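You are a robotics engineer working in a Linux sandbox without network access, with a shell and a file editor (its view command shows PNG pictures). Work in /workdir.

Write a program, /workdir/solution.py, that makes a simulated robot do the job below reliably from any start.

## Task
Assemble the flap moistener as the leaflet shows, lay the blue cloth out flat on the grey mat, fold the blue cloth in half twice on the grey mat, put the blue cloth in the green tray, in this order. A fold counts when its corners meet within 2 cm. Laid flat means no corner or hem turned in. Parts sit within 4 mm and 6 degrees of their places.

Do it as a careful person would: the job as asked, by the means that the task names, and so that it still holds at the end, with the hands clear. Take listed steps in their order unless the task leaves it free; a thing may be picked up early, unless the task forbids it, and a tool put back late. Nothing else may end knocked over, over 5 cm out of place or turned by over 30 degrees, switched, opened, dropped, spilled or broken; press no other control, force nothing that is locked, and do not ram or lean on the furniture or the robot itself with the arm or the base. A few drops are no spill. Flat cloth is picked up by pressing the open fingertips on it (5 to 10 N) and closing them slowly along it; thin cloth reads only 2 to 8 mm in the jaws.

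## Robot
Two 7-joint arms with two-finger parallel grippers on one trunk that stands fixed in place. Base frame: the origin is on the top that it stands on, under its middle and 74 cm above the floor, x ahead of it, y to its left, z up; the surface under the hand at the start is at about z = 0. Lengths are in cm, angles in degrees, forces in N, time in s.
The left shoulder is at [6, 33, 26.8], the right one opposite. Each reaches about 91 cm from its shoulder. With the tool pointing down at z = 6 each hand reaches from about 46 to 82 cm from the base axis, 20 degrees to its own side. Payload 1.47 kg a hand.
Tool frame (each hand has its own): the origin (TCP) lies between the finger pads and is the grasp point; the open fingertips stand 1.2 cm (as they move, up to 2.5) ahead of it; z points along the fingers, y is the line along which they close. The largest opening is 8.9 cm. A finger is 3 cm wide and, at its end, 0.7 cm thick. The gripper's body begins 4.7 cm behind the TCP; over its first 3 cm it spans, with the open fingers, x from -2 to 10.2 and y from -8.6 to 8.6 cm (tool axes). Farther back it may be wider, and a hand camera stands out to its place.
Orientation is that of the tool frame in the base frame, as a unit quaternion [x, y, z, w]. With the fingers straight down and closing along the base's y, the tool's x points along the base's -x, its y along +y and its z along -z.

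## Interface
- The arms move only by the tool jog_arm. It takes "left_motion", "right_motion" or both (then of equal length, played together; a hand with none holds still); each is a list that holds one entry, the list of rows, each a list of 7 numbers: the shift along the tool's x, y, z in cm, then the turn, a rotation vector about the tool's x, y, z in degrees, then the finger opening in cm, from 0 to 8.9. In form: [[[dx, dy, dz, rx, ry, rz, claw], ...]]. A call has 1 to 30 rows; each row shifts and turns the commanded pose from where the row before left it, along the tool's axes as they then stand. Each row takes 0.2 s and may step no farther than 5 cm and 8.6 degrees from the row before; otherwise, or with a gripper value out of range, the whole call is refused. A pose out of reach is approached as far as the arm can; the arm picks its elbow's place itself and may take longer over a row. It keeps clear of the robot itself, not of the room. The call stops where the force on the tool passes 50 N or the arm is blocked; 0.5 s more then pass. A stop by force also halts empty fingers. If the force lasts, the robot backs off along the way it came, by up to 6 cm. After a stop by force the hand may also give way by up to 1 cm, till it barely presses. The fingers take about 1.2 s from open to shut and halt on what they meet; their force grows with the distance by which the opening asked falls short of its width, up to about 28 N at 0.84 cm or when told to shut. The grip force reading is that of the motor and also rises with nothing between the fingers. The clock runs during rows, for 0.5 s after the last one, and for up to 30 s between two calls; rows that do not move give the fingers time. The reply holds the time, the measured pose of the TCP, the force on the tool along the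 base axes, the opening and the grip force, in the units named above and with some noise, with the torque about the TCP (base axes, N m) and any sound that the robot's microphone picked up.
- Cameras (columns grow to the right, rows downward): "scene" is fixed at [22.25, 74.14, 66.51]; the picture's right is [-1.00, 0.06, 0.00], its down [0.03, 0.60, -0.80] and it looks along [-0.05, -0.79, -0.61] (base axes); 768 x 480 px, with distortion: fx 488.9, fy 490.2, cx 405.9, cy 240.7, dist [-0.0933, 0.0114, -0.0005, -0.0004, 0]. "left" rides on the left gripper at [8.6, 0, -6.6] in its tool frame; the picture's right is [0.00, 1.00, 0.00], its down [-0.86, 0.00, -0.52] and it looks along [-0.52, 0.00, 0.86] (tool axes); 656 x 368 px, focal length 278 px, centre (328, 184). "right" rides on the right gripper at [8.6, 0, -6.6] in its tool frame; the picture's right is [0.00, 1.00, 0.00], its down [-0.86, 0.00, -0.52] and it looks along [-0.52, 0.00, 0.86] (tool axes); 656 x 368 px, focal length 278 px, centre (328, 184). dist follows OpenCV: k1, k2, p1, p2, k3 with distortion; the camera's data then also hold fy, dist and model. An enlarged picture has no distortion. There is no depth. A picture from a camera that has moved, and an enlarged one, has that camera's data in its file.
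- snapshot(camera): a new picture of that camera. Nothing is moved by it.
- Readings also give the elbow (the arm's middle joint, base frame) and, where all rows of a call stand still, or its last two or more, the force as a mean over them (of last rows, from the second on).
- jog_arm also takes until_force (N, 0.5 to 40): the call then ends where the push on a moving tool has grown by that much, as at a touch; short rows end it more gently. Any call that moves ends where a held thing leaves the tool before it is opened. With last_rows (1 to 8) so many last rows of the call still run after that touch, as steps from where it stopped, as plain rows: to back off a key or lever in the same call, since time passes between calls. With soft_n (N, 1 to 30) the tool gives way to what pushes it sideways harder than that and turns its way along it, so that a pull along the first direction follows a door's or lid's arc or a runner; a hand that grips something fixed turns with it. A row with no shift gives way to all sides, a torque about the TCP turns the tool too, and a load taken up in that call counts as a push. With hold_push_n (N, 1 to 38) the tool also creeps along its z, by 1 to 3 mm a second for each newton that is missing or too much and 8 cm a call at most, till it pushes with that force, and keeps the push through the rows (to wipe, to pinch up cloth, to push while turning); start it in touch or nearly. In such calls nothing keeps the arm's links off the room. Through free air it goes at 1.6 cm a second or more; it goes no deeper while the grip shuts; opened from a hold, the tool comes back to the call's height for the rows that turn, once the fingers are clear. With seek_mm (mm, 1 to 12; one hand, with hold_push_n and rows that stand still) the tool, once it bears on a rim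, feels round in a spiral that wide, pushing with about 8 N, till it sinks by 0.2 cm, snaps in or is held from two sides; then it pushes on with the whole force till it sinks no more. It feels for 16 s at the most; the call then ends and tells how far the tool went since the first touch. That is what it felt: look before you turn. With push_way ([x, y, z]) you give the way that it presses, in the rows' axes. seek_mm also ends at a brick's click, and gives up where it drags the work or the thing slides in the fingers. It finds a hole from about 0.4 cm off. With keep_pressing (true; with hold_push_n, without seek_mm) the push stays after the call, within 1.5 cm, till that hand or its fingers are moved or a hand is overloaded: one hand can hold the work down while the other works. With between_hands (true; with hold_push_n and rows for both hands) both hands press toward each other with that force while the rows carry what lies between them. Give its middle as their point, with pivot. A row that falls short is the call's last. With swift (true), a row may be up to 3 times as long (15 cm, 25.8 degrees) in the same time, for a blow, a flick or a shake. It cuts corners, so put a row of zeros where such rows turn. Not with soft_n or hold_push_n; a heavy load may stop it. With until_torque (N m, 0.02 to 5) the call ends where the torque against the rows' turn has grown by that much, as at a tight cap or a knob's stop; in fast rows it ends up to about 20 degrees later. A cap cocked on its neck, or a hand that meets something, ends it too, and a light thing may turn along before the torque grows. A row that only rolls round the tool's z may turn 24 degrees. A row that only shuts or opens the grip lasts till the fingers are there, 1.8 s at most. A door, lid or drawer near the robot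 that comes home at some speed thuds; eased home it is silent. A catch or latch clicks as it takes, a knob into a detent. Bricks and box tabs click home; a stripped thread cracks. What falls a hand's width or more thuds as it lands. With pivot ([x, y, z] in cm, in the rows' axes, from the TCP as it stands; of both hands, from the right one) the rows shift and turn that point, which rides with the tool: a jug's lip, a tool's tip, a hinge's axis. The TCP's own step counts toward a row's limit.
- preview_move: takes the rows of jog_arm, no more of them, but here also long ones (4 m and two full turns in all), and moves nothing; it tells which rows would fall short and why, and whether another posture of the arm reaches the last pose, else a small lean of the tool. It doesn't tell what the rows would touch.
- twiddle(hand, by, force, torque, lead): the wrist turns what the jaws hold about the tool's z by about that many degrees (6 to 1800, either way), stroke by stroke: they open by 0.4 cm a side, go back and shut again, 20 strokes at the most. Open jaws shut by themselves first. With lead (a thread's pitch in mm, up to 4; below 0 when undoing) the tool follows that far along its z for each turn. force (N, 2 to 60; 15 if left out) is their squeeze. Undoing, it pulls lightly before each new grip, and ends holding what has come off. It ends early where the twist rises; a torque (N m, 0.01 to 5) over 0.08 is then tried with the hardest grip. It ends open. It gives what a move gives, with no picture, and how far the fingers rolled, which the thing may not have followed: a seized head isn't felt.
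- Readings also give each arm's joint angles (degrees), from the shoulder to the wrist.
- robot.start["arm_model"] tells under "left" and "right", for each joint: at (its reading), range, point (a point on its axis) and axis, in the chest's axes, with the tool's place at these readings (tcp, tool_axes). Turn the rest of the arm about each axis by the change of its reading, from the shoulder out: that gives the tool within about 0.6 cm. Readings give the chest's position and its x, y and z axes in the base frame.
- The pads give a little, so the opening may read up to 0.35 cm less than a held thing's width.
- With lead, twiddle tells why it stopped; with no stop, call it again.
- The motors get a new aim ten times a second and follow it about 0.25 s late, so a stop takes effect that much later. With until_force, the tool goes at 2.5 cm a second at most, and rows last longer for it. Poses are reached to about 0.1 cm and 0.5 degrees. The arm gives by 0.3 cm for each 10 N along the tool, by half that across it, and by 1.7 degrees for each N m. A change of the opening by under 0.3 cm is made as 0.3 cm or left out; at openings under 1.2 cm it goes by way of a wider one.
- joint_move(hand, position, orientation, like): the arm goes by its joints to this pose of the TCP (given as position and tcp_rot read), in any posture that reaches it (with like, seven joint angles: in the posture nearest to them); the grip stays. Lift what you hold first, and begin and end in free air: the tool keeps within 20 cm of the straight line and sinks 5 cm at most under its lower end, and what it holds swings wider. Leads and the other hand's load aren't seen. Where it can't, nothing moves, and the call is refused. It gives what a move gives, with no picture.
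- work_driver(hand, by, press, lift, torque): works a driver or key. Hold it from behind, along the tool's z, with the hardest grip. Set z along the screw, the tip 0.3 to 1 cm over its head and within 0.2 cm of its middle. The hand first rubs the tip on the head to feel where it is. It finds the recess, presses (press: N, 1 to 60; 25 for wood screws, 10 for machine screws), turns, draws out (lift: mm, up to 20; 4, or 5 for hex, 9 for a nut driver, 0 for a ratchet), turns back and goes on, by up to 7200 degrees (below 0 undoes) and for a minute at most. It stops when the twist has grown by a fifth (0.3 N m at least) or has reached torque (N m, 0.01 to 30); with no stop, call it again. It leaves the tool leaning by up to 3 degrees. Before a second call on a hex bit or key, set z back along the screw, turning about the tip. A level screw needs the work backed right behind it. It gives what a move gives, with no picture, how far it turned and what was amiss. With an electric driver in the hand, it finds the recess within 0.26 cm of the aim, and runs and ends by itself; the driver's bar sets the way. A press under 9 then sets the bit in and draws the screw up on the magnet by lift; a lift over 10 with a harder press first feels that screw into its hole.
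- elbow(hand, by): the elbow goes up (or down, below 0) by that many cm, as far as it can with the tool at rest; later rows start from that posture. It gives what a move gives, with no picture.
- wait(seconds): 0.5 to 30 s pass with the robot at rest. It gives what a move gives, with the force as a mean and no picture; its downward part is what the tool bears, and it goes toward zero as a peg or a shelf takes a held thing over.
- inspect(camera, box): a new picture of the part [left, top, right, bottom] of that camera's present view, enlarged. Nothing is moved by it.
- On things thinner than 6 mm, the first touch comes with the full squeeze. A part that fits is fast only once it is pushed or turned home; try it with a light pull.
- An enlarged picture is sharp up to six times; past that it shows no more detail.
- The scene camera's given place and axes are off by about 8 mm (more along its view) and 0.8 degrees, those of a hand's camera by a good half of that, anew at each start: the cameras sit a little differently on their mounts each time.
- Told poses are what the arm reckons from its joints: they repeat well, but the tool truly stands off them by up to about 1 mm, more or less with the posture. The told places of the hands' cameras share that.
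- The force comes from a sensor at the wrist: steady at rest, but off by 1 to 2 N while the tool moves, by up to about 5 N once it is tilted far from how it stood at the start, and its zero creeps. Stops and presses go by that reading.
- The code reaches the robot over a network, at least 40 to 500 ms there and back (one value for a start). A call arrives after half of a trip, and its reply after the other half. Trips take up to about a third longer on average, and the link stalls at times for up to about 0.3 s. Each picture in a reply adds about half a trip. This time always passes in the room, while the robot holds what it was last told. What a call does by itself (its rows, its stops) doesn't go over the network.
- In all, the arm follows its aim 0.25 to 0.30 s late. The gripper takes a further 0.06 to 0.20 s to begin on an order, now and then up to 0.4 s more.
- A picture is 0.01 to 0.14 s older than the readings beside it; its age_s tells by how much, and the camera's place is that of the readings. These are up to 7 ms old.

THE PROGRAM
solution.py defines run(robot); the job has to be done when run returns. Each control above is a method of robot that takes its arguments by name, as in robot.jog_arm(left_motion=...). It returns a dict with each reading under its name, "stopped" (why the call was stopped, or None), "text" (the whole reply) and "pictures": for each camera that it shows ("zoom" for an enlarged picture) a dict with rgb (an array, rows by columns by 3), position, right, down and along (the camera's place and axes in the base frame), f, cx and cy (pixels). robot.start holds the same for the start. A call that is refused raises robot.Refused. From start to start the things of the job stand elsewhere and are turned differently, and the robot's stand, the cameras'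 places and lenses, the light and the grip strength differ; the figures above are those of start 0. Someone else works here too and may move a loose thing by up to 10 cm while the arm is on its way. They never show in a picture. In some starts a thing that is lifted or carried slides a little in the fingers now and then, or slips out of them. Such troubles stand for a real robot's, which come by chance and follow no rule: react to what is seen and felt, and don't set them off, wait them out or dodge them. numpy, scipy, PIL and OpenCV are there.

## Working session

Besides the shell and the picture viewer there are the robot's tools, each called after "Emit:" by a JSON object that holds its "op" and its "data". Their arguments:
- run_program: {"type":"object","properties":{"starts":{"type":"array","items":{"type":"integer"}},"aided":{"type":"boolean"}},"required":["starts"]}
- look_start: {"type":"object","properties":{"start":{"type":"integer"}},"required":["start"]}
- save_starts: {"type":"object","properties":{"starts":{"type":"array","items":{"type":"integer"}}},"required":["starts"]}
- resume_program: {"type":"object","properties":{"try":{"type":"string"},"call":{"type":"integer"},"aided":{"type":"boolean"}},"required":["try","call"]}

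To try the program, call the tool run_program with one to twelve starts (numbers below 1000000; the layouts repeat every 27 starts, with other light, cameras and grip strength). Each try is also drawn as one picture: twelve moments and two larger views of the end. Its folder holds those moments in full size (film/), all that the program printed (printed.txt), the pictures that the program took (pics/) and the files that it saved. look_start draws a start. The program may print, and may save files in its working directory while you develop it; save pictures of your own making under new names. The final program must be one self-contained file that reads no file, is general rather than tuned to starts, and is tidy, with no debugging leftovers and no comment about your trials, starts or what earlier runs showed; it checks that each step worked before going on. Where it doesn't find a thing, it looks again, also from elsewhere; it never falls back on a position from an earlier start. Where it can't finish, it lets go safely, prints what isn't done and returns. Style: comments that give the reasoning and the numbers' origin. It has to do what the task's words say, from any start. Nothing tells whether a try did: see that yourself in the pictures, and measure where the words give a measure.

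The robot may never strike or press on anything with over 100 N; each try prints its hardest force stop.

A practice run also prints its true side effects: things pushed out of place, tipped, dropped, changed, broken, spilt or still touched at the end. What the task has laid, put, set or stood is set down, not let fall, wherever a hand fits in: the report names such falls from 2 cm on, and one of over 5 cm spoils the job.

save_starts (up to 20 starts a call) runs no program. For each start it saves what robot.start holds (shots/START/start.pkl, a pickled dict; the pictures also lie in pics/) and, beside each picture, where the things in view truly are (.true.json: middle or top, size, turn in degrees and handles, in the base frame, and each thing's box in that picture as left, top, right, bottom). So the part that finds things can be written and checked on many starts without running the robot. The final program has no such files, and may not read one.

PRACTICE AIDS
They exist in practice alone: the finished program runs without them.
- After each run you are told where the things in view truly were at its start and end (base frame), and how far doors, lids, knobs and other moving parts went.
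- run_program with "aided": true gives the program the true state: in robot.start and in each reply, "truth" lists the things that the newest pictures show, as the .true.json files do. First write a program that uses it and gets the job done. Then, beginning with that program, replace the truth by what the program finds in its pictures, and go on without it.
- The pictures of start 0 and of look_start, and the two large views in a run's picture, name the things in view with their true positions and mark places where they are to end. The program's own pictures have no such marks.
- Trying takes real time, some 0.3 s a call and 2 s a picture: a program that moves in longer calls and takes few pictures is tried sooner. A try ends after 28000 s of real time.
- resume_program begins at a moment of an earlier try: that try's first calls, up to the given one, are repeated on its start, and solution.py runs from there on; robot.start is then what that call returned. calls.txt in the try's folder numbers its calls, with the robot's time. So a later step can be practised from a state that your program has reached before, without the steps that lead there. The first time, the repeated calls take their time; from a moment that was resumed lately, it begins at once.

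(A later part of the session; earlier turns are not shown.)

```bash
cd /workdir; cat src/j_cloth.py
```

```text
# ---------------------------------------------------------------------------------------------
# Handling the cloth
# ---------------------------------------------------------------------------------------------

CLOTH_HOVER = 9.0        # clear of the crumpled cloth, which stands up to 6.5 high
HOLDING = 0.05           # the jaws read 0.00 when empty, about 0.1 on one layer
FIRM = 0.14              # and 0.16 or more on a tuft, which holds much better
# A pinch is the jaws' opening, and how far inside the cloth's edge the inner finger stands.
CORNER_PINCH = (3.0, 3.3)
FOLD_PINCH = (3.0, 3.3)
HEM_PINCH = (3.4, 3.6)


class Grip:
    """A place to pinch. The inner finger stays there while the outer one gathers the cloth."""

    def __init__(self, edge, inward, pinch):
        self.opening, depth, self.dip = (*pinch, 0.0)[:3]
        self.inward, self.xy = inward, edge + inward * depth
        self.sides = (heading(inward) + 90, heading(inward) - 90)

    @classmethod
    def on(cls, corner):
        """A pinch creases the cloth for good, so it takes no more of a corner than it must."""
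        return cls(corner.xy + corner.inward * max(corner.cut - 1.0, 0), corner.inward, CORNER_PINCH)

    def spots(self, side):
        """Over the place, and down on it."""
        xy = self.xy - self.inward * self.opening / 2
        return (Spot(xy, CLOTH_HOVER, side, self.opening),
                Spot(xy, 0, side, self.opening, -self.inward * self.dip))


class ClothHands:
    """What the hands can do with the cloth: see it, pinch it, lead it and let it go."""

    def __init__(self, rig, mat, centre, screens):
        self.rig, self.mat, self.centre, self.screens = rig, mat, np.array(centre[:2]), screens
        self.arms, self.planner = list(rig.arms.values()), Planner(rig)

    def masked(self, view):
        for thing in self.screens:
            view.hide(thing.corners())
        return view

    def look(self, size=30.0, distance=46.0, level=0.2):
        """The cloth's outline, from as many views as it takes to see all round it."""
        views, outline = [], None
        for _ in range(4):
            area = Box(self.centre, self.mat[2], size, size, 0).corners()[::2]
            try:
                views.insert(0, self.masked(self.rig.look_down(
                    area, distance, not_from=views[0].pose()[0] if views else None)))
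            except Trouble:
                distance = 52.0 if distance < 50 else 38.0
                continue
            outline, whole = trace_cloth(views, self.centre, 36, level)
            if outline is None:
                outline, distance = trace_cloth(views, (28, 0), 72, level)[0], 56.0
            if outline is not None:
                shift, self.centre = dist(outline.centre, self.centre), outline.centre
                if whole and shift < distance / 4:
                    break
        if outline is None:
            raise Trouble("the cloth is not to be seen")
        return outline

    def approach(self, poses):
        """Bring the hands to the first of these stations, and an idle arm out of their way."""
        rig, hovers = self.rig, poses[0]
        for arm in hovers if len(hovers) == 1 else ():
            rig.make_way(rig.other(arm), np.vstack(
                [rig.bulk(arm, arm.posture(*pose[arm][:2])) for pose in poses]))
        for order in itertools.permutations(hovers):
            try:
                for arm in order:
                    rig.travel(arm, *hovers[arm])
                    arm.busy = True
                return
            except Trouble as trouble:
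                last = trouble
                for arm in hovers:
                    arm.busy = False
        raise last

    def touch(self, arm, p):
        self.rig.move(arm, p - 0.8 * UP, step=0.3, until_force=3)

    def still_there(self, arm, outline):
        """Whether the cloth near this hand lies as it was seen: someone may have moved it."""
        view, near = self.masked(self.rig.look(arm)), outline.loop[::3]
        out = -left_of(np.roll(near, -2, axis=0) - np.roll(near, 2, axis=0))
        out *= 1.6 / np.linalg.norm(out, axis=1, keepdims=True)
        inside = (near - out)[np.linalg.norm(near - arm.p[:2], axis=1) < 9]
        outside = (near + out)[np.linalg.norm(near - arm.p[:2], axis=1) < 6]
        right = []
        for points, blue in ((inside, True), (outside, False)):
            pixels = view.project(np.c_[points, np.full(len(points), 0.2)])
            seen = view.sample(navy(view), pixels[None])[0] > CLOTH_BLUE
            right.append((seen == blue)[view.shows(pixels)])
        self.agreement = [(len(r), np.mean(r) if len(r) else 1) for r in right]
        return all(len(r) < 6 or np.mean(r) > least for r, least in zip(right, (0.4, 0.3)))

    def pinch(self, grips, poses, outline):
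        """Go to the first two stations, press the open fingertips on the cloth and close them."""
        rig, downs = self.rig, poses[1]
        self.approach(poses)
        rig.move_both([{arm: (p + 1.5 * UP, r, claw) for arm, (p, r, claw) in downs.items()}])
        for arm in downs:
            self.touch(arm, downs[arm][0])
        if not self.still_there(arm, outline):
            raise Trouble("the cloth has been moved")
        for arm, (p, r, opening) in downs.items():
            inward = at(grips[arm].inward, 0)
            for wider in (0.0, 0.6, 1.2):
                if wider:
                    rig.move(arm, at(p, p[2] + 1.2), claw=opening + wider)
                    rig.move(arm, arm.aim_p + inward * wider)
                    self.touch(arm, p + inward * wider)
                start, half = arm.aim_p, arm.claw / 2
                rig.jog({arm: [(start + inward * half * s, arm.aim_r, 2 * half * (1 - s))
                               for s in (0, *np.linspace(0, 1, int(6 * half)), 1)]}, hold_push_n=7)
                self.pinched(arm, wider)
                if arm.opening > FIRM:
                    break
            if arm.opening < HOLDING:
                raise Trouble(f"the {arm.name} hand does not catch the cloth")

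    def pinched(self, arm, wider):
        pass

    def lead(self, poses, step=3.0):
        """Take the holding hands through these stations."""
        stopped = self.rig.move_both(poses, step)
        if stopped or any(arm.opening < HOLDING for arm in poses[0]):
            raise Trouble(stopped or "the cloth slipped out of the fingers")

    def release(self, arms, away=None):
        """Open these hands and lift them off the cloth, on to the station `away` if one is given."""
        rig = self.rig
        rig.jog({arm: [(arm.aim_p, arm.aim_r, max(arm.claw, 3.0))] for arm in arms})
        for arm in arms:
            arm.busy = False
        stations = [{arm: (arm.aim_p - 4 * arm.aim_r[:, 2], arm.aim_r, arm.claw) for arm in arms}]
        if away is not None:
            stations.append({arm: (*away[arm][:2], arm.claw) for arm in arms})
        try:
            rig.move_both(stations, 4.0)
        except Trouble:
            pass
        for arm in arms:
            rig.withdraw(arm, 6.0)

    def one_hand(self, ways, floor=-1.5):
        """(arm, poses, index) for the best of these (cost, spots) with either hand, or None."""
        best = (floor, None)
        for index, (cost, spots) in enumerate(ways):
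            for arm in self.arms:
                score, poses = self.planner.plan([{arm: spot} for spot in spots], best[0] + cost)
                if poses is not None and score - cost > best[0] and self.planner.passable(poses):
                    best = (score - cost, (arm, poses, index))
        return best[1]

    def stroke(self, edge, inward, depth):
        """Smooth a curled corner: one fingertip holds the cloth `depth` inside it, and the other
        brushes outward over it as the jaws open. False if no hand gets there."""
        narrow = 1.2
        found = self.one_hand([(0, [Spot(edge + inward * (depth - opening / 2), z, side, opening)
                                    for z, opening in ((7, narrow), (0, narrow), (0, FULL_OPEN),
                                                       (7, FULL_OPEN))])
                               for side in (heading(inward) + 90, heading(inward) - 90)])
        if found is None:
            return False
        arm, poses, _ = found
        self.approach(poses)
        # Leaning by 3 degrees puts the push on the holding finger; else the cloth slides along.
        p, r = poses[1][arm][0], turn(at(left_of(inward), 0), STROKE_LEAN) @ poses[1][arm][1]
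        self.rig.move(arm, p + 1.5 * UP, r)
        self.touch(arm, p)
        start, outward = arm.aim_p, r[:, 1] * -np.sign(r[:2, 1] @ inward)
        self.rig.jog({arm: [(start + outward * (opening - narrow) / 2
                             + r[:, 2] * (tip_lead(narrow) - tip_lead(opening)), r, opening)
                            for opening in (narrow, *np.linspace(narrow, FULL_OPEN, 12), FULL_OPEN)]},
                     hold_push_n=4)
        self.release([arm], poses[-1])
        return True

    def slide(self, outline, goal):
        """Slide the flat cloth to (x, y, turn): the open fingertips press on it near the edge
        that leads, so that they draw most of it rather than push it."""
        quad = outline.quad()
        middle, swing = quad.mean(axis=0), wrap(goal[2] - heading(quad[1] - quad[0]), 90)
        onward, ways = unit(goal[:2] - middle), []
        ahead = next(s for s in np.arange(18, -1, -0.5) if s == 0 or min(
            outline.depth(middle + onward * s + left_of(onward) * aside) for aside in (-5, 5)) > 1.5)
        for back, side in itertools.product((0, 2, 4, 7), (0, 180)):
            ways.append((back / 5, [
                Spot(middle + (goal[:2] - middle) * s + way(heading(onward) + swing * s) * (ahead - back),
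                     z, heading(onward) + side + swing * s, FULL_OPEN)
                for s, z in ((0, 7), (0, 0), (1, 0), (1, 7))]))
        found = self.one_hand(ways, -2.0)
        if found is None:
            raise Trouble("no hand can slide the cloth onto the mat")
        arm, poses, _ = found
        self.approach(poses)
        (p, r, _), (end, end_r, _) = poses[1][arm], poses[2][arm]
        self.rig.move(arm, p + 1.5 * UP, r)
        self.touch(arm, p)
        here = (arm.aim_p, arm.aim_r, FULL_OPEN)
        self.rig.jog({arm: [here] + self.rig.line(here, (end + arm.aim_p - p, end_r, FULL_OPEN), 1.0)},
                     hold_push_n=4)
        self.centre = np.array(goal[:2])
        self.release([arm], poses[-1])


STROKE_LEAN = 3.0


class Spreader(ClothHands):
    """Lays the cloth out.

    Hung from one point, its lowest point is a corner. Trailed so over the mat, it shows two
    opposite corners; drawn taut by those, it lies down as a triangle whose short sides are hems;
    drawn taut by a hem, it lies down flat.
    """

    HELD_IN = CORNER_PINCH[1] / np.sqrt(2)     # a held corner's place, in from each hem

    def ease(self, xy):
        """0 where a hand can come straight down; below that, by how many cm it is hemmed in."""
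        point = at(xy, 1)[None]
        return min(0, dist(xy, (0, 0)) - 17, *(dist(xy, arm.base) - 22 for arm in self.arms),
                   *(thing.distance(point)[0] - 7 for thing in self.rig.obstacles.values()))

    def free(self, points):
        """How far cloth that lay on these points would be from things, robot and the top's edge."""
        feet = np.vstack([MAST[:1]] + [arm.shape[:1] for arm in self.arms])
        edge = (points[:, :2] - self.mat[:2]) @ self.rig.obstacles["wall"].normal + EDGE_FROM_MAT
        return min(gap(np.c_[points, 0 * points[:, 0]], feet), edge.min(),
                   *(thing.distance(points).min() - 1 for thing in self.rig.obstacles.values()))

    def on_mat(self, along, across):
        """The point this far from the mat's middle along it, and across it toward the wall."""
        back = self.rig.obstacles["wall"].normal
        return self.mat[:2] + along * left_of(back) + across * back

    def room_for(self, middle, toward, length, depth):
        marks = np.linspace(-0.5, 0.5, 11)
        cover = np.array([(x * depth, y * length, 0.5) for x in marks for y in marks])
        return self.free(placed(cover, (*middle, toward)))

    def beds(self, by_hem):
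        """Places to lay the square or the triangle, best first: (cost, middle, travel heading).

        The hands' next work will be at its corners, so those have to be easy to get at.
        """
        length, depth = (CLOTH_SIDE, CLOTH_SIDE) if by_hem else (38.0, 22.0)
        beds, home = [], self.home()
        for u, v, toward in itertools.product(range(-12, 13, 3), range(-9, 19, 3),
                                              range(0, 360, 90 if by_hem else 45)):
            middle, toward = self.on_mat(u, v), self.mat[2] + toward
            ahead, aside = way(toward) * (depth / 2 - 2), way(toward + 90) * (length / 2 - 2)
            corners = [middle + a * ahead + b * aside * (a > 0 or by_hem)
                       for a in (1, -1) for b in (1, -1)]
            if self.room_for(middle, toward, length, depth) > 2.5:
                beds.append((dist(middle, home) / 20 - sum(map(self.ease, corners)) / 3, middle, toward))
        return sorted(beds, key=lambda bed: bed[0])[:60]

    def home(self):
        """The place on the mat where the hands can best fold the cloth."""
        places = []
        for u, v in itertools.product(np.linspace(-9, 9, 13), np.linspace(-3, 3, 7)):
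            middle = self.on_mat(u, v)
            cramps = [self.ease(middle + way(self.mat[2] + angle) * 17) for angle in range(45, 360, 90)]
            room = min(self.room_for(middle, self.mat[2], CLOTH_SIDE, CLOTH_SIDE), 2.0)
            places.append((np.linalg.norm(cramps) / 4 - 2 * room + abs(v) / 10 + abs(u) / 30, middle))
        return min(places, key=lambda place: place[0])[1]

    def abreast(self, middle, across, span, z, cameras, twist=0.0):
        """A station of both hands; `across` is the heading from the right one to the left one.

        With a twist of 45 the jaws close along the diagonals of a cloth that lies to the left
        of that heading.
        """
        return {arm: Spot(middle + sign * way(across) * span / 2, z, across + camera + sign * twist)
                for arm, sign, camera in zip(self.arms, (1, -1), cameras)}

    def laying(self, bed, across, cameras, run_up, span):
        """Stations from hanging to lying. The way follows the curve in which the cloth trails
        over the mat, so that it is drawn a little all the while and its corners straighten."""
        by_hem, toward = span < CLOTH_SIDE, way(bed[2])
        hang = CLOTH_SIDE - self.HELD_IN if by_hem else 22.0
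        end = bed[1] + toward * (CLOTH_SIDE / 2 - self.HELD_IN if by_hem else 10)
        twist = 45 * by_hem * np.sign(way(across + 90) @ -toward)
        return [self.abreast(end - toward * back, across, span - 0.4 * share, z, cameras, twist * share)
                for back, z, share in ((hang + run_up, hang + 4, 0), (hang - 3, hang - 4, 0),
                                       (0.45 * hang, 0.55 * hang, 0.2), (3, 4.5, 0.8), (0, 0.6, 1))]

    def lifting(self, holds, hanging, cameras):
        """Stations from holds {arm: (point, side)} to the station where the cloth hangs."""
        (left, _), (right, _) = (holds[arm] for arm in self.arms)
        high = [hanging[arm].tip for arm in self.arms]
        across, middle = heading(left - right), (left + right)[:2] / 2
        swing, goal = wrap(heading(high[0] - high[1]) - across), (high[0] + high[1])[:2] / 2
        span = min(dist(left, right) - 1.0, dist(*high))
        first = self.abreast(middle, across, span, max(left[2], 12), cameras)
        return [{arm: Spot(spot.tip, spot.tip[2], spot.side + wrap(holds[arm][1] - spot.side) / 2)
                 for arm, spot in first.items()},
                self.abreast((middle + goal) / 2, across + swing / 2, span, max(left[2], 26), cameras),
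                self.abreast(goal, across + swing, span, high[0][2], cameras)]

    def best_bed(self, beds, holds, span, inside=0, before=(), floor=-9.0):
        """(score, poses up to hanging, how to lay) for hands that hold the cloth at these places.

        `inside` is 1 if the cloth lies to the left of the way from the right hand to the left.
        """
        best, plan = (floor, None, None), self.planner.plan
        start = heading(holds[self.arms[0]][0] - holds[self.arms[1]][0])
        choices = [[c for c in (0, 180) if abs(wrap(holds[arm][1] - start - c)) < 100]
                   for arm in self.arms]
        options = []
        for bed, sense, run_up in itertools.product(beds, (90, -90), (8, 4)):
            swing = abs(wrap(bed[2] + sense - start))
            cost = bed[0] + swing / 300 + (8 - run_up) / 10 + self.FLIP * (inside * sense < 0)
            if swing < 125:
                options.append((cost, bed, bed[2] + sense, run_up))
        for cost, bed, across, run_up in sorted(options, key=lambda option: option[0]):
            for cameras in itertools.product(*choices):
                if 2.0 - cost < best[0] + 0.2:
                    return best
                lay = self.laying(bed, across, cameras, run_up, span)
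                below = np.linspace(*(at(spot.tip, 3) for spot in lay[0].values()), 9)
                if self.free(below) < 1 or plan(lay[::-1], best[0] + cost + 0.1)[1] is None:
                    continue
                way_up = [*before, *self.lifting(holds, lay[0], cameras)]
                score, poses = plan(way_up + lay, best[0] + cost + 0.1)
                if poses is not None and self.planner.passable(poses):
                    best = (score - cost, poses[:len(way_up)], (bed, across, cameras, run_up))
        return best

    FLIP = 0.5

    def stretch(self, across):
        """Draw the hands apart until the cloth is taut; returns the span that it then has."""
        left, right = self.arms
        slack = (right.force - left.force)[:2] @ way(across) / 2
        for _ in range(4):
            count = int((39 - dist(left.tips(), right.tips())) / 0.8)
            self.rig.jog({arm: [(arm.aim_p + at(way(across), 0) * sign * 0.4 * (k + 1), arm.aim_r, 0)
                                for k in range(max(count, 1))]
                          for arm, sign in ((left, 1), (right, -1))}, until_force=2.5)
            pull = (right.force - left.force)[:2] @ way(across) / 2 - slack
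            if min(left.opening, right.opening) < HOLDING:
                break
            if pull > 0.6:
                # The cloth gives by about 0.8 cm for each newton.
                return dist(left.tips(), right.tips()) - 0.8 * min(pull, 2.0) + 0.2
        raise Trouble("the cloth does not come taut")

    def spread(self, outline, first, last, span):
        """Take two corners, about this far apart once taut, and lay the cloth from them.

        False if the hands cannot.
        """
        best, beds = (-9.0, None), self.beds(span < CLOTH_SIDE)
        for corners, inside in (((last, first), 1), ((first, last), -1)):
            grips = dict(zip(self.arms, map(Grip.on, corners)))
            for sides in itertools.product(*(grip.sides for grip in grips.values())):
                down = [dict(zip(self.arms, spots)) for spots in zip(
                    *(grip.spots(side) for grip, side in zip(grips.values(), sides)))]
                if self.planner.plan(down)[1] is not None:
                    holds = {arm: (at(grips[arm].xy, 0), side) for arm, side in zip(self.arms, sides)}
                    score, poses, how = self.best_bed(
                        beds, holds, span, inside * (span < CLOTH_SIDE), down, best[0])
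                    if poses is not None:
                        best = (score, poses, how, grips)
        if best[1] is None:
            return False
        _, poses, how, grips = best
        self.pinch(grips, poses, outline)
        self.lead(poses[2:], 4.0)
        expected, span = span, self.stretch(how[1])
        poses = self.planner.plan(self.laying(*how, span))[1]
        if (poses is None or (span < CLOTH_SIDE) != (expected < CLOTH_SIDE)
                or not self.planner.passable(poses)):
            holds = {arm: (arm.tips(), side_of(arm.r)) for arm in self.arms}
            _, way_up, how = self.best_bed(self.beds(span < CLOTH_SIDE), holds, span)
            if way_up is None:
                raise Trouble("the hands have no room to lay the cloth")
            poses = way_up + self.planner.plan(self.laying(*how, span))[1]
        self.lead(poses, 2.0)
        self.centre = how[0][1]
        self.release(self.arms, poses[-3])
        return True

    def trailing(self, arm, tip, side, before=()):
        """(score, poses) for lifting the cloth from there and trailing it, 40 cm long, on the top.

        It is to lie crosswise before the robot, with one end handy for each arm.
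        """
        lines, best = [], (-9.0, None)
        for u, v, slant, sense in itertools.product((-8, -4, 0, 4, 8), range(-12, 25, 6),
                                                    (-40, -20, 0, 20, 40), (90, -90)):
            middle, onward = self.on_mat(u, v), way(sense + slant)
            start, end = middle - onward * 21, middle + onward * 19
            if self.free(np.linspace(at(start, 1), at(end, 1), 9)) > 6:
                lines.append((abs(v) / 25 + abs(u) / 50 + abs(slant) / 80 + dist(tip[:2], start) / 100
                              - (self.ease(start + 3 * onward) + self.ease(end)) / 3, start, onward))
        for cost, start, onward in sorted(lines, key=lambda line: line[0])[:60]:
            for swing in (0, 60, -60):
                if 2.0 - cost - abs(swing) / 200 < best[0] + 0.2:
                    continue
                spots = [*before, Spot(tip, max(tip[2], 14), side),
                         Spot((tip[:2] + start) / 2, max(tip[2], 30), side + swing / 2),
                         *(Spot(start + onward * s, z, side + swing)
                           for s, z in ((0, 39), (14, 28), (28, 14), (38, 4), (40, 1)))]
                score, poses = self.planner.plan([{arm: spot} for spot in spots], best[0] + cost)
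                if poses is not None and self.planner.passable(poses):
                    best = max(best, (score - cost - abs(swing) / 200, poses), key=lambda b: b[0])
        return best

    def lay_trail(self, arm, poses):
        self.lead(poses, 3.5)
        self.head = arm.tips()[:2]
        self.centre = (self.head + poses[-5][arm][0][:2]) / 2
        self.release([arm], poses[-3])

    head = None      # where the cloth was last let go after trailing it

    def trail(self, outline, skip):
        """Take the likeliest of the cloth's own corners, but for the first few, and trail it."""
        def promise(corner):
            if self.head is not None:
                return dist(corner.xy, self.head)
            return (min(*corner.legs, 7) / 7 - corner.oddness()
                    + dist(corner.xy, outline.centre) / 8)

        corners = sorted(outline.corners, key=promise, reverse=True)
        for corner in corners[skip:] + corners[:skip]:
            grip = Grip.on(corner)
            _, poses, arm = max(((*self.trailing(arm, at(grip.xy, 0), side, grip.spots(side)), arm)
                                 for arm in self.arms for side in grip.sides
                                 if self.planner.plan([{arm: s} for s in grip.spots(side)])[1]),
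                                key=lambda option: option[0], default=(0, None, None))
            if poses is not None:
                self.pinch({arm: grip}, poses, outline)
                return self.lay_trail(arm, poses[2:])
        raise Trouble("no hand can take the cloth where it lies")

    def put_down(self):
        """After trouble: let go of the cloth, first trailing it on the top if it hangs."""
        busy = [arm for arm in self.arms if arm.busy]
        high = [arm for arm in busy if arm.opening > HOLDING and arm.claw == 0 and arm.tips()[2] > 6]
        if len(busy) > len(high[:1]):
            self.release([arm for arm in busy if arm not in high[:1]])
        for arm in high[:1]:
            try:
                poses = self.trailing(arm, arm.tips(), side_of(arm.r))[1]
                if poses is not None:
                    self.rig.make_way(self.rig.other(arm), np.vstack(
                        [self.rig.bulk(arm, arm.posture(*pose[arm][:2])) for pose in poses]))
                    return self.lay_trail(arm, poses)
                self.rig.move(arm, at(arm.aim_p, 4), step=2, until_force=5)
            except Trouble:
                pass
            self.release([arm])

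    def overhang(self, points):
        """How far these points stand out over the mat's edges."""
        local = (np.asarray(points) - self.mat[:2]) @ turn(UP, self.mat[2])[:2, :2]
        return float((np.abs(local) - np.divide(MAT_SIZE, 2)).max())

    def smooth(self, outline, least):
        """Stroke the corners of which more than `least` is missing; False if none was stroked."""
        quad, done = outline.quad(), False
        for corner in quad:
            cut, diagonal = -outline.depth(corner), unit(quad.mean(axis=0) - corner)
            # A flap's tip lies mirrored in its crease, and the stroke has to begin beyond it.
            crease = outline.loop[np.linalg.norm(outline.loop - corner, axis=1).argmin()]
            inward = unit(diagonal + unit(crease - corner) * np.clip(cut - 1.5, 0, 2))
            if cut > least:
                done |= self.stroke(corner, inward, max(2 * cut + 3.2, 6.5))
        return done

    def lay_flat(self):
        """Spread the cloth until it lies flat on the mat; returns its outline."""
        widest, stuck, strokes, slides = 0.0, 0, 0, 0
        for attempt in range(ROUNDS):
            try:
                outline = self.look()
                share, quad = outline.area / CLOTH_SIDE ** 2, outline.quad()
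                if share > 0.9 and np.abs(sides_of(quad) - CLOTH_SIDE).max() < 1.5:
                    # Open but for its corners. A flat corner shows up to 0.6 short.
                    strokes += 1
                    if strokes < 5 and self.smooth(outline, 0.9 if strokes > 1 else 0.65):
                        continue
                    if min(map(outline.depth, quad)) > -1.2 and share > 0.97:
                        home = np.r_[self.home(), self.mat[2]]
                        if self.overhang(quad) < 1.0 and dist(quad.mean(axis=0), home[:2]) < 1.2 + slides:
                            return outline
                        slides += 1
                        self.slide(outline, home)
                        continue
                widest, stuck = (share, 0) if share > min(widest + 0.05, 0.8) else (widest, stuck + 1)
                ends, strokes, slides = outline.ends(), 0, 0
                if self.head is not None and dist(ends[0].xy, ends[1].xy) > 31:
                    pairs = [(*ends, 34.0)]
                elif self.head is None and share > 0.33 and stuck < 3:
                    pairs = [(a, b, 24.0) for doubt, a, b in outline.hems()[:4] if doubt < 1 + share]
                else:
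                    pairs = []
                if any(self.spread(outline, *pair) for pair in pairs):
                    self.head = None
                else:
                    self.trail(outline, attempt // 4 % 2 * (self.head is None))
                    widest, stuck = 0.0, 0
            except Trouble as trouble:
                print(f"cloth: {trouble}; looking again")
                self.put_down()
        raise Trouble("the cloth does not lie flat")


ROUNDS = 12
```

```bash
cd /workdir; cat src/k_fold.py src/g_pair.py src/f_cloth_see.py
```

```text
class Folder(Spreader):
    """Folds the flat cloth twice and puts it in the tray."""

    # The held edge's way over to the opposite one: (share of the way, height). It stays under
    # the triangle that a taut cloth would make, so that the lower half is not drawn along.
    ARC = ((0.04, 2.5), (0.22, 7.5), (0.47, 11.0), (0.7, 9.0), (0.92, 3.6), (1.0, 0.9))

    BEYOND, TILT = 0.0, 0.0

    def fold_once(self, outline):
        """Both hands take a hem by its corners and lay them on the opposite corners."""
        quad, best = outline.quad(), (-4.0, None)
        grips = [Grip(corner, unit(quad.mean(axis=0) - corner), FOLD_PINCH) for corner in quad]
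        for k, sense in itertools.product(range(4), (1, -1)):
            pairs = dict(zip(self.arms, ((grips[k], grips[(k - sense) % 4]),
                                         (grips[(k + sense) % 4], grips[(k + 2 * sense) % 4]))))
            for turned in itertools.product((0, 1), repeat=2):
                ways = {}
                for (arm, (grip, goal)), which in zip(pairs.items(), turned):
                    # The corner turns over like a hinge, onto the other finger's side.
                    side, swing = grip.sides[which], wrap(heading(-goal.inward) - heading(grip.inward))
                    ways[arm] = [*grip.spots(side), *(
                        Spot(grip.xy + (goal.xy - goal.inward * self.BEYOND - grip.xy) * share, z,
                             side + swing * share, 0, -goal.inward * self.TILT * share ** 2)
                        for share, z in self.ARC)]
                score, poses = self.planner.plan(
                    [dict(zip(ways, spots)) for spots in zip(*ways.values())], best[0])
                score += sum(self.ease(goal.xy) for _, goal in pairs.values()) / 3
                if poses is not None and score > best[0] and self.planner.passable(poses):
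                    best = (score, poses, pairs)
        if best[1] is None:
            raise Trouble("the hands cannot reach the cloth's corners")
        _, poses, pairs = best
        self.pinch({arm: pair[0] for arm, pair in pairs.items()}, poses, outline)
        self.lead(poses[2:], 2.0)
        self.release(self.arms, poses[-4])
        self.goals = [goal for _, goal in pairs.values()]
        open_edge = np.mean([pair[1].xy for pair in pairs.values()], axis=0)
        self.centre = (open_edge + quad.mean(axis=0)) / 2
        return unit(open_edge - quad.mean(axis=0))

    def fold_again(self, outline, open_side, tray):
        """One hand takes a short edge, both layers, and lays it on the opposite one."""
        quad, best = outline.quad(), (-3.0, None)
        first = int(np.argmin(sides_of(quad))) % 2
        edges = [(quad[k] + quad[(k + 1) % 4]) / 2 + open_side * 1.0 for k in (first, first + 2)]
        for (start, end), arm in itertools.product((edges, edges[::-1]), self.arms):
            grip, goal = (Grip(a, unit(b - a), HEM_PINCH) for a, b in ((start, end), (end, start)))
            for side in grip.sides:
                spots = [*grip.spots(side), *(Spot(grip.xy + (goal.xy - grip.xy) * share, z + 0.3, side)
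                                              for share, z in self.ARC)]
                score, poses = self.planner.plan([{arm: spot} for spot in spots])
                score -= 1.0 * (dist(end, tray.centre[:2]) > dist(start, tray.centre[:2]))
                if poses is not None and score > best[0]:
                    best = (score, poses, arm, grip, goal)
        if best[1] is None:
            raise Trouble("no hand can reach the cloth's ends")
        _, poses, arm, grip, goal = best
        self.pinch({arm: grip}, poses, outline)
        self.lead(poses[2:], 2.0)
        self.release([arm], poses[-4])
        self.centre = goal.xy + goal.inward * 3.5
        return -goal.inward

    def to_tray(self, outline, open_sides, tray):
        """One hand takes all four layers by an open edge and draws them down into the tray."""
        quad, best = outline.quad(), (-1.5, None)
        middle, corners = quad.mean(axis=0), unit(sum(open_sides))
        for k, arm, toward in itertools.product(range(4), self.arms, range(0, 360, 90)):
            edge, out = (quad[k] + quad[k - 1]) / 2, -left_of(unit(quad[k] - quad[k - 1]))
            if out @ corners < 0.3:
                continue
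            aside = left_of(out) @ corners * 1.4
            grip = Grip(edge + left_of(out) * aside, -out, HEM_PINCH)
            hang, onward = 2 * dist(edge, middle) - HEM_PINCH[1], way(heading(tray.axes[:, 0]) + toward)
            end = tray.centre[:2] + onward * (dist(edge, middle) - HEM_PINCH[1]) + left_of(onward) * aside
            for side in grip.sides:
                turned = side + heading(onward) - heading(out)
                take = [*grip.spots(side), Spot(grip.xy + grip.inward * 3, 6, side),
                        Spot(grip.xy + grip.inward * 7, hang + 5, side)]
                lay = [Spot(end - onward * back, z, turned) for back, z in (
                    (hang + 1, hang + 5), (hang + 0.5, hang + 1.5), (0.55 * hang, 0.75 * hang),
                    (2, 4.2), (0, 1.5))]
                plans = [self.planner.plan([{arm: spot} for spot in spots], best[0])
                         for spots in (take, lay)]
                if min(plans[0][0], plans[1][0]) > best[0]:
                    best = (min(plans[0][0], plans[1][0]), plans[0][1], plans[1][1], arm, grip, hang)
        if best[1] is None:
            raise Trouble("no hand can take the cloth to the tray")
        _, take, lay, arm, grip, hang = best
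        self.pinch({arm: grip}, take, outline)
        self.lead(take[2:], 2.0)
        load = np.array([(x, 0, z, 2.0) for x in (-6, 0, 6) for z in (hang / 2, hang + 1)])
        self.rig.travel(arm, *lay[0][arm], load=load)
        self.lead(lay[1:], 1.5)
        self.release([arm])
        self.centre = tray.centre[:2]
# ---------------------------------------------------------------------------------------------
# Fitting the arms to ways of the fingertips
# ---------------------------------------------------------------------------------------------

LEANS = [np.zeros(2)] + [size * way(angle) for size in (14, 28) for angle in range(0, 360, 45)]
LEAST_ROOM = 0.3         # no pose with less clearance is used
NO_WAY = (-99.0, None)


def tip_pose(tip, side, opening, lean=(0.0, 0.0)):
    """(position, axes, opening) with the fingertips at `tip` and the wrist leaning by `lean`.

    The height is that of their lowest edge: a pad is 3 cm wide and 0.7 cm thick.
    """
    r = from_rotvec([-lean[1], lean[0], 0.0]) @ hand_down(side)
    rise = 1.5 * abs(r[2, 0]) + (opening / 2 + 0.7) * abs(r[2, 1])
    return np.asarray(tip, float) + UP * rise - r[:, 2] * tip_lead(opening), r, opening


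class Spot:
    """Where a hand's fingertips are to be, with the heading of its camera and its opening."""

    def __init__(self, xy, z, side, opening=0.0, lean=(0.0, 0.0)):
        self.tip, self.side, self.opening, self.lean = at(xy, z), side, opening, np.array(lean)
        self.key = tuple(np.round(np.r_[self.tip, side % 360, opening, lean], 1))

    def leans(self):
        """On the top, both fingertips have to touch: the hand may lean only along the pads."""
        return LEANS if self.tip[2] > 0 else [s * way(self.side) for s in (0, 10, -10, 20, -20)]

    def cost(self, lean):
        return np.linalg.norm(lean) / (50 if self.tip[2] > 0 else 15)

    def pose(self, lean):
        """A pad that leans touches the top with its edge, so that edge goes to the place."""
        shift = at(unit(lean), 0) * -0.8 * (self.tip[2] <= 0)
        return tip_pose(self.tip + shift, self.side, self.opening, self.lean + lean)


class Planner:
    """Fits one or two arms to a row of stations {arm: Spot}, leaning the hands only if need be."""

    def __init__(self, rig):
        self.rig, self.known = rig, {}

    def option(self, arm, spot, lean):
        """(clearance, pose, posture, spheres) of one arm, were the other out of its way."""
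        key = (arm.name, spot.key, *np.round(lean))
            rig, pose = self.rig, spot.pose(lean)
            q = arm.posture(pose[0], pose[1])
            room = rig.clearance(arm, q, spot.opening, (), rig.trunk(rig.other(arm)))
            self.known[key] = (room, pose, q, None if q is None else rig.bulk(arm, q, spot.opening))

    def fit(self, arm, spot, other=None):
        """(score, pose, posture, spheres) of the least leaning option that has room."""
        best = (-99.0, None, None, None)
        for lean in spot.leans():
            if best[0] >= 2.0 - spot.cost(lean):
                break
            room, pose, q, bulk = self.option(arm, spot, lean)
            if room > LEAST_ROOM and other is not None:
                room = min(room, gap(bulk, other) - 1.0)
            if room > LEAST_ROOM:
                score = min(room, 2.0) - spot.cost(lean) - max(abs(q[6]) - 125, 0) / 30
                best = max(best, (score, pose, q, bulk), key=lambda fit: fit[0])
        return best

    def plan(self, stations, floor=-1.0):
        """(score, poses): the least clearance, less a little for leaning; NO_WAY under `floor`."""
        least, poses, before = 2.0, [], {}
        for station in stations:
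            fits = {arm: self.fit(arm, spot) for arm, spot in station.items()}
            if min(fit[0] for fit in fits.values()) < floor:
                return NO_WAY
            if len(fits) == 2 and gap(*(fit[3] for fit in fits.values())) < 3:
                for arm in list(fits) * 2:
                    others = fits[self.rig.other(arm)][3]
                    fits[arm] = max(self.fit(arm, station[arm], others),
                                    (-98.0, *fits[arm][1:]), key=lambda fit: fit[0])
            least = min(least, *(fit[0] for fit in fits.values()))
            # The wrist cannot roll through its stop between two stations.
            if least < floor or any(abs(fits[arm][2][6] - before[arm][2][6]) > 130 for arm in before):
                return NO_WAY
            before = fits
            poses.append({arm: fit[1] for arm, fit in fits.items()})
        return least, poses

    def passable(self, poses):
        """Whether the arms keep clear on the straight ways between these stations too."""
        rig = self.rig
        for start, end in zip(poses, poses[1:]):
            count = max(len(rig.line(start[arm], end[arm])) for arm in start) // 2 + 1
            ways = {arm: rig.line(start[arm], end[arm], count=count)[:-1] for arm in start}
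            for index in range(count - 1):
                qs = {arm: arm.posture(*ways[arm][index][:2]) for arm in start}
                if any(q is None for q in qs.values()):
                    return False
                for arm, q in qs.items():
                    other = rig.other(arm)
                    spheres = rig.bulk(other, qs[other], 0) if other in qs else rig.trunk(other)
                    if rig.clearance(arm, q, ways[arm][index][2], (), spheres) < 0:
                        return False
        return True
# ---------------------------------------------------------------------------------------------
# Seeing the cloth
# ---------------------------------------------------------------------------------------------

CLOTH_SIDE = 28.4        # the cloth is square; measured on it lying flat
OUTLINE_STEP = 0.2       # spacing of the points of an outline
CLOTH_BLUE = 0.8         # navy() reads about 1.4 on the cloth and under 0.3 on the mat and the top


def resample(loop, step):
    loop = np.vstack([loop, loop[:1]])
    along = np.r_[0, np.cumsum(np.linalg.norm(np.diff(loop, axis=0), axis=1))]
    marks = np.arange(0, along[-1] - step / 2, step)
    return np.c_[np.interp(marks, along, loop[:, 0]), np.interp(marks, along, loop[:, 1])]


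def area_of(loop):
    x, y = np.asarray(loop).T
    return float(x @ np.roll(y, -1) - y @ np.roll(x, -1)) / 2


def left_of(v):
    return np.stack([-v[..., 1], v[..., 0]], axis=-1)


def line_through(points):
    """(point, unit direction) of the line along these points, from the first toward the last."""
    vx, vy, x, y = cv2.fitLine(np.float32(points), cv2.DIST_L1, 0, 0.001, 0.001).ravel()
    along = np.array([vx, vy], float)
    return np.array([x, y], float), along * np.sign(along @ (points[-1] - points[0]))


def meeting(first, second):
    """Where two lines (point, direction) cross."""
    s = np.linalg.lstsq(np.c_[first[1], -second[1]], second[0] - first[0], rcond=None)[0]
    return first[0] + s[0] * first[1]


def bulge(points):
    """How far a run of points strays from the straight line between its ends."""
    return float(np.abs((points - points[0]) @ left_of(unit(points[-1] - points[0]))).max())


def depth_in(loop, xy):
    """How far a point lies inside a loop (below 0: outside)."""
    return cv2.pointPolygonTest(np.float32(loop), (float(xy[0]), float(xy[1])), True)


class Corner:
    """A corner of an outline; `legs` are the lengths of straight outline ahead and behind.

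    Where its tip is curled, `xy` is where its sides would meet and `cut` is how much is missing.
    """

    def __init__(self, loop, index):
        runs = [loop[(index + sense * np.arange(len(loop) // 2)) % len(loop)] for sense in (1, -1)]
        lines, self.xy = [line_through(run[3:17]) for run in runs], loop[index]
        for first, last, near in ((3, 17, 0.6), (22, 50, 4.5)):
            sides = [line_through(run[first:last]) for run in runs]
            if (max(bulge(run[first:last]) for run in runs) < 0.35
                    and dist(meeting(*sides), loop[index]) < near
                    and (first < 10 or (abs(sides[0][1] @ sides[1][1]) < 0.35
                                        and depth_in(loop, meeting(*sides)) < 0.3))):
                lines, self.xy = sides, meeting(*sides)
        self.index, self.ways = index, [line[1] for line in lines]
        self.cut = max(-depth_in(loop, self.xy), 0.0)
        self.inward = unit(self.ways[0] + self.ways[1])
        self.angle = float(np.degrees(np.arccos(np.clip(self.ways[0] @ self.ways[1], -1, 1))))
        self.legs = [OUTLINE_STEP * next((n for n in range(5, len(run), 3) if bulge(run[:n]) > 0.6),
                                         len(run)) for run in runs]

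    def oddness(self):
        """0 for a right angle, as one of the cloth's own corners makes; 1 when 40 degrees off."""
        return max(abs(self.angle - 90) - 8, 0) / 32


class Outline:
    """The cloth's outline on the top, anticlockwise."""

    def __init__(self, loop):
        self.loop = resample(loop if area_of(loop) > 0 else loop[::-1], OUTLINE_STEP)
        self.area, self.centre = area_of(self.loop), self.loop.mean(axis=0)
        ahead, behind = (np.roll(self.loop, k, axis=0) - self.loop for k in (-10, 10))
        angles = np.degrees(np.arctan2((left_of(ahead) * behind).sum(1), (ahead * behind).sum(1)))
        angles %= 360
        sharpest = ndimage.minimum_filter1d(angles, 17, mode="wrap")
        self.corners = []
        for index in np.flatnonzero((angles == sharpest) & (angles < 145)):
            corner = Corner(self.loop, index)
            if all(dist(corner.xy, other.xy) > 1 for other in self.corners):
                self.corners.append(corner)

    def run(self, first, last):
        """The points from one index on to another."""
        count = len(self.loop)
        return self.loop[(first + np.arange((last - first) % count + 1)) % count]

    def depth(self, xy):
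        return depth_in(self.loop, xy)

    def hems(self):
        """(doubt, corner, corner) for each stretch of the outline that may be a whole hem."""
        found = []
        for first, last in itertools.permutations(self.corners, 2):
            run = np.vstack([first.xy, self.run(first.index, last.index)[22:-22], last.xy])
            length = np.linalg.norm(np.diff(run, axis=0), axis=1).sum()
            if len(run) > 2 and 19 < dist(first.xy, last.xy) < CLOTH_SIDE + 2 and length < CLOTH_SIDE + 6:
                found.append((max(abs(length - CLOTH_SIDE) - 0.6, 0) / 4 + bulge(run) / 6
                              + (first.oddness() + last.oddness()) / 2
                              + (first.cut + last.cut) / 10, first, last))
        return sorted(found, key=lambda hem: hem[0])

    def ends(self):
        """The two points that lie farthest apart, as corners."""
        spans = np.linalg.norm(self.loop[:, None] - self.loop[None], axis=2)
        return [Corner(self.loop, index) for index in np.unravel_index(spans.argmax(), spans.shape)]

    def quad(self):
        """The four corners in which the lines along its four sides meet, anticlockwise."""
        box = cv2.boxPoints(cv2.minAreaRect(np.float32(self.loop)))
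        box = box if area_of(box) > 0 else box[::-1]
        ends = [int(np.argmin(np.linalg.norm(self.loop - corner, axis=1))) for corner in box]
        runs = [self.run(a, b) for a, b in zip(ends, np.roll(ends, -1))]
        if min(map(len, runs)) < 20:
            return np.array(box, float)
        lines = [line_through(run[len(run) // 10:-len(run) // 10]) for run in runs]
        return np.array([meeting(lines[k - 1], lines[k]) for k in range(4)])


def sides_of(quad):
    return np.linalg.norm(np.roll(quad, -1, axis=0) - quad, axis=1)


def trace_cloth(views, centre, reach, level):
    """(outline, whether all of it shows) of the largest blue patch round a point, or (None, False).

    Each place is taken from the first of the views that shows it.
    """
    chart = Chart(centre, reach, reach / 300)
    blue = chart.lay(views[0], navy(views[0]), level)
    for view in views[1:]:
        blue = np.where(np.isnan(blue), chart.lay(view, navy(view), level), blue)
    mask = cv2.morphologyEx(np.uint8(np.nan_to_num(blue) > CLOTH_BLUE), cv2.MORPH_OPEN,
                            np.ones((3, 3), np.uint8))
    contours = cv2.findContours(mask, cv2.RETR_EXTERNAL, cv2.CHAIN_APPROX_NONE)[0]
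    contour = max(contours, key=cv2.contourArea, default=None)
    if contour is None or cv2.contourArea(contour) * chart.step ** 2 < 60:
        return None, False
    columns, rows = contour[:, 0].T
    unseen = ndimage.binary_dilation(np.isnan(blue), iterations=3, border_value=1)
    loop = ndimage.gaussian_filter1d(chart.xy[rows, columns], 1.5, axis=0, mode="wrap")
    return Outline(loop), not unseen[rows, columns].any()
```

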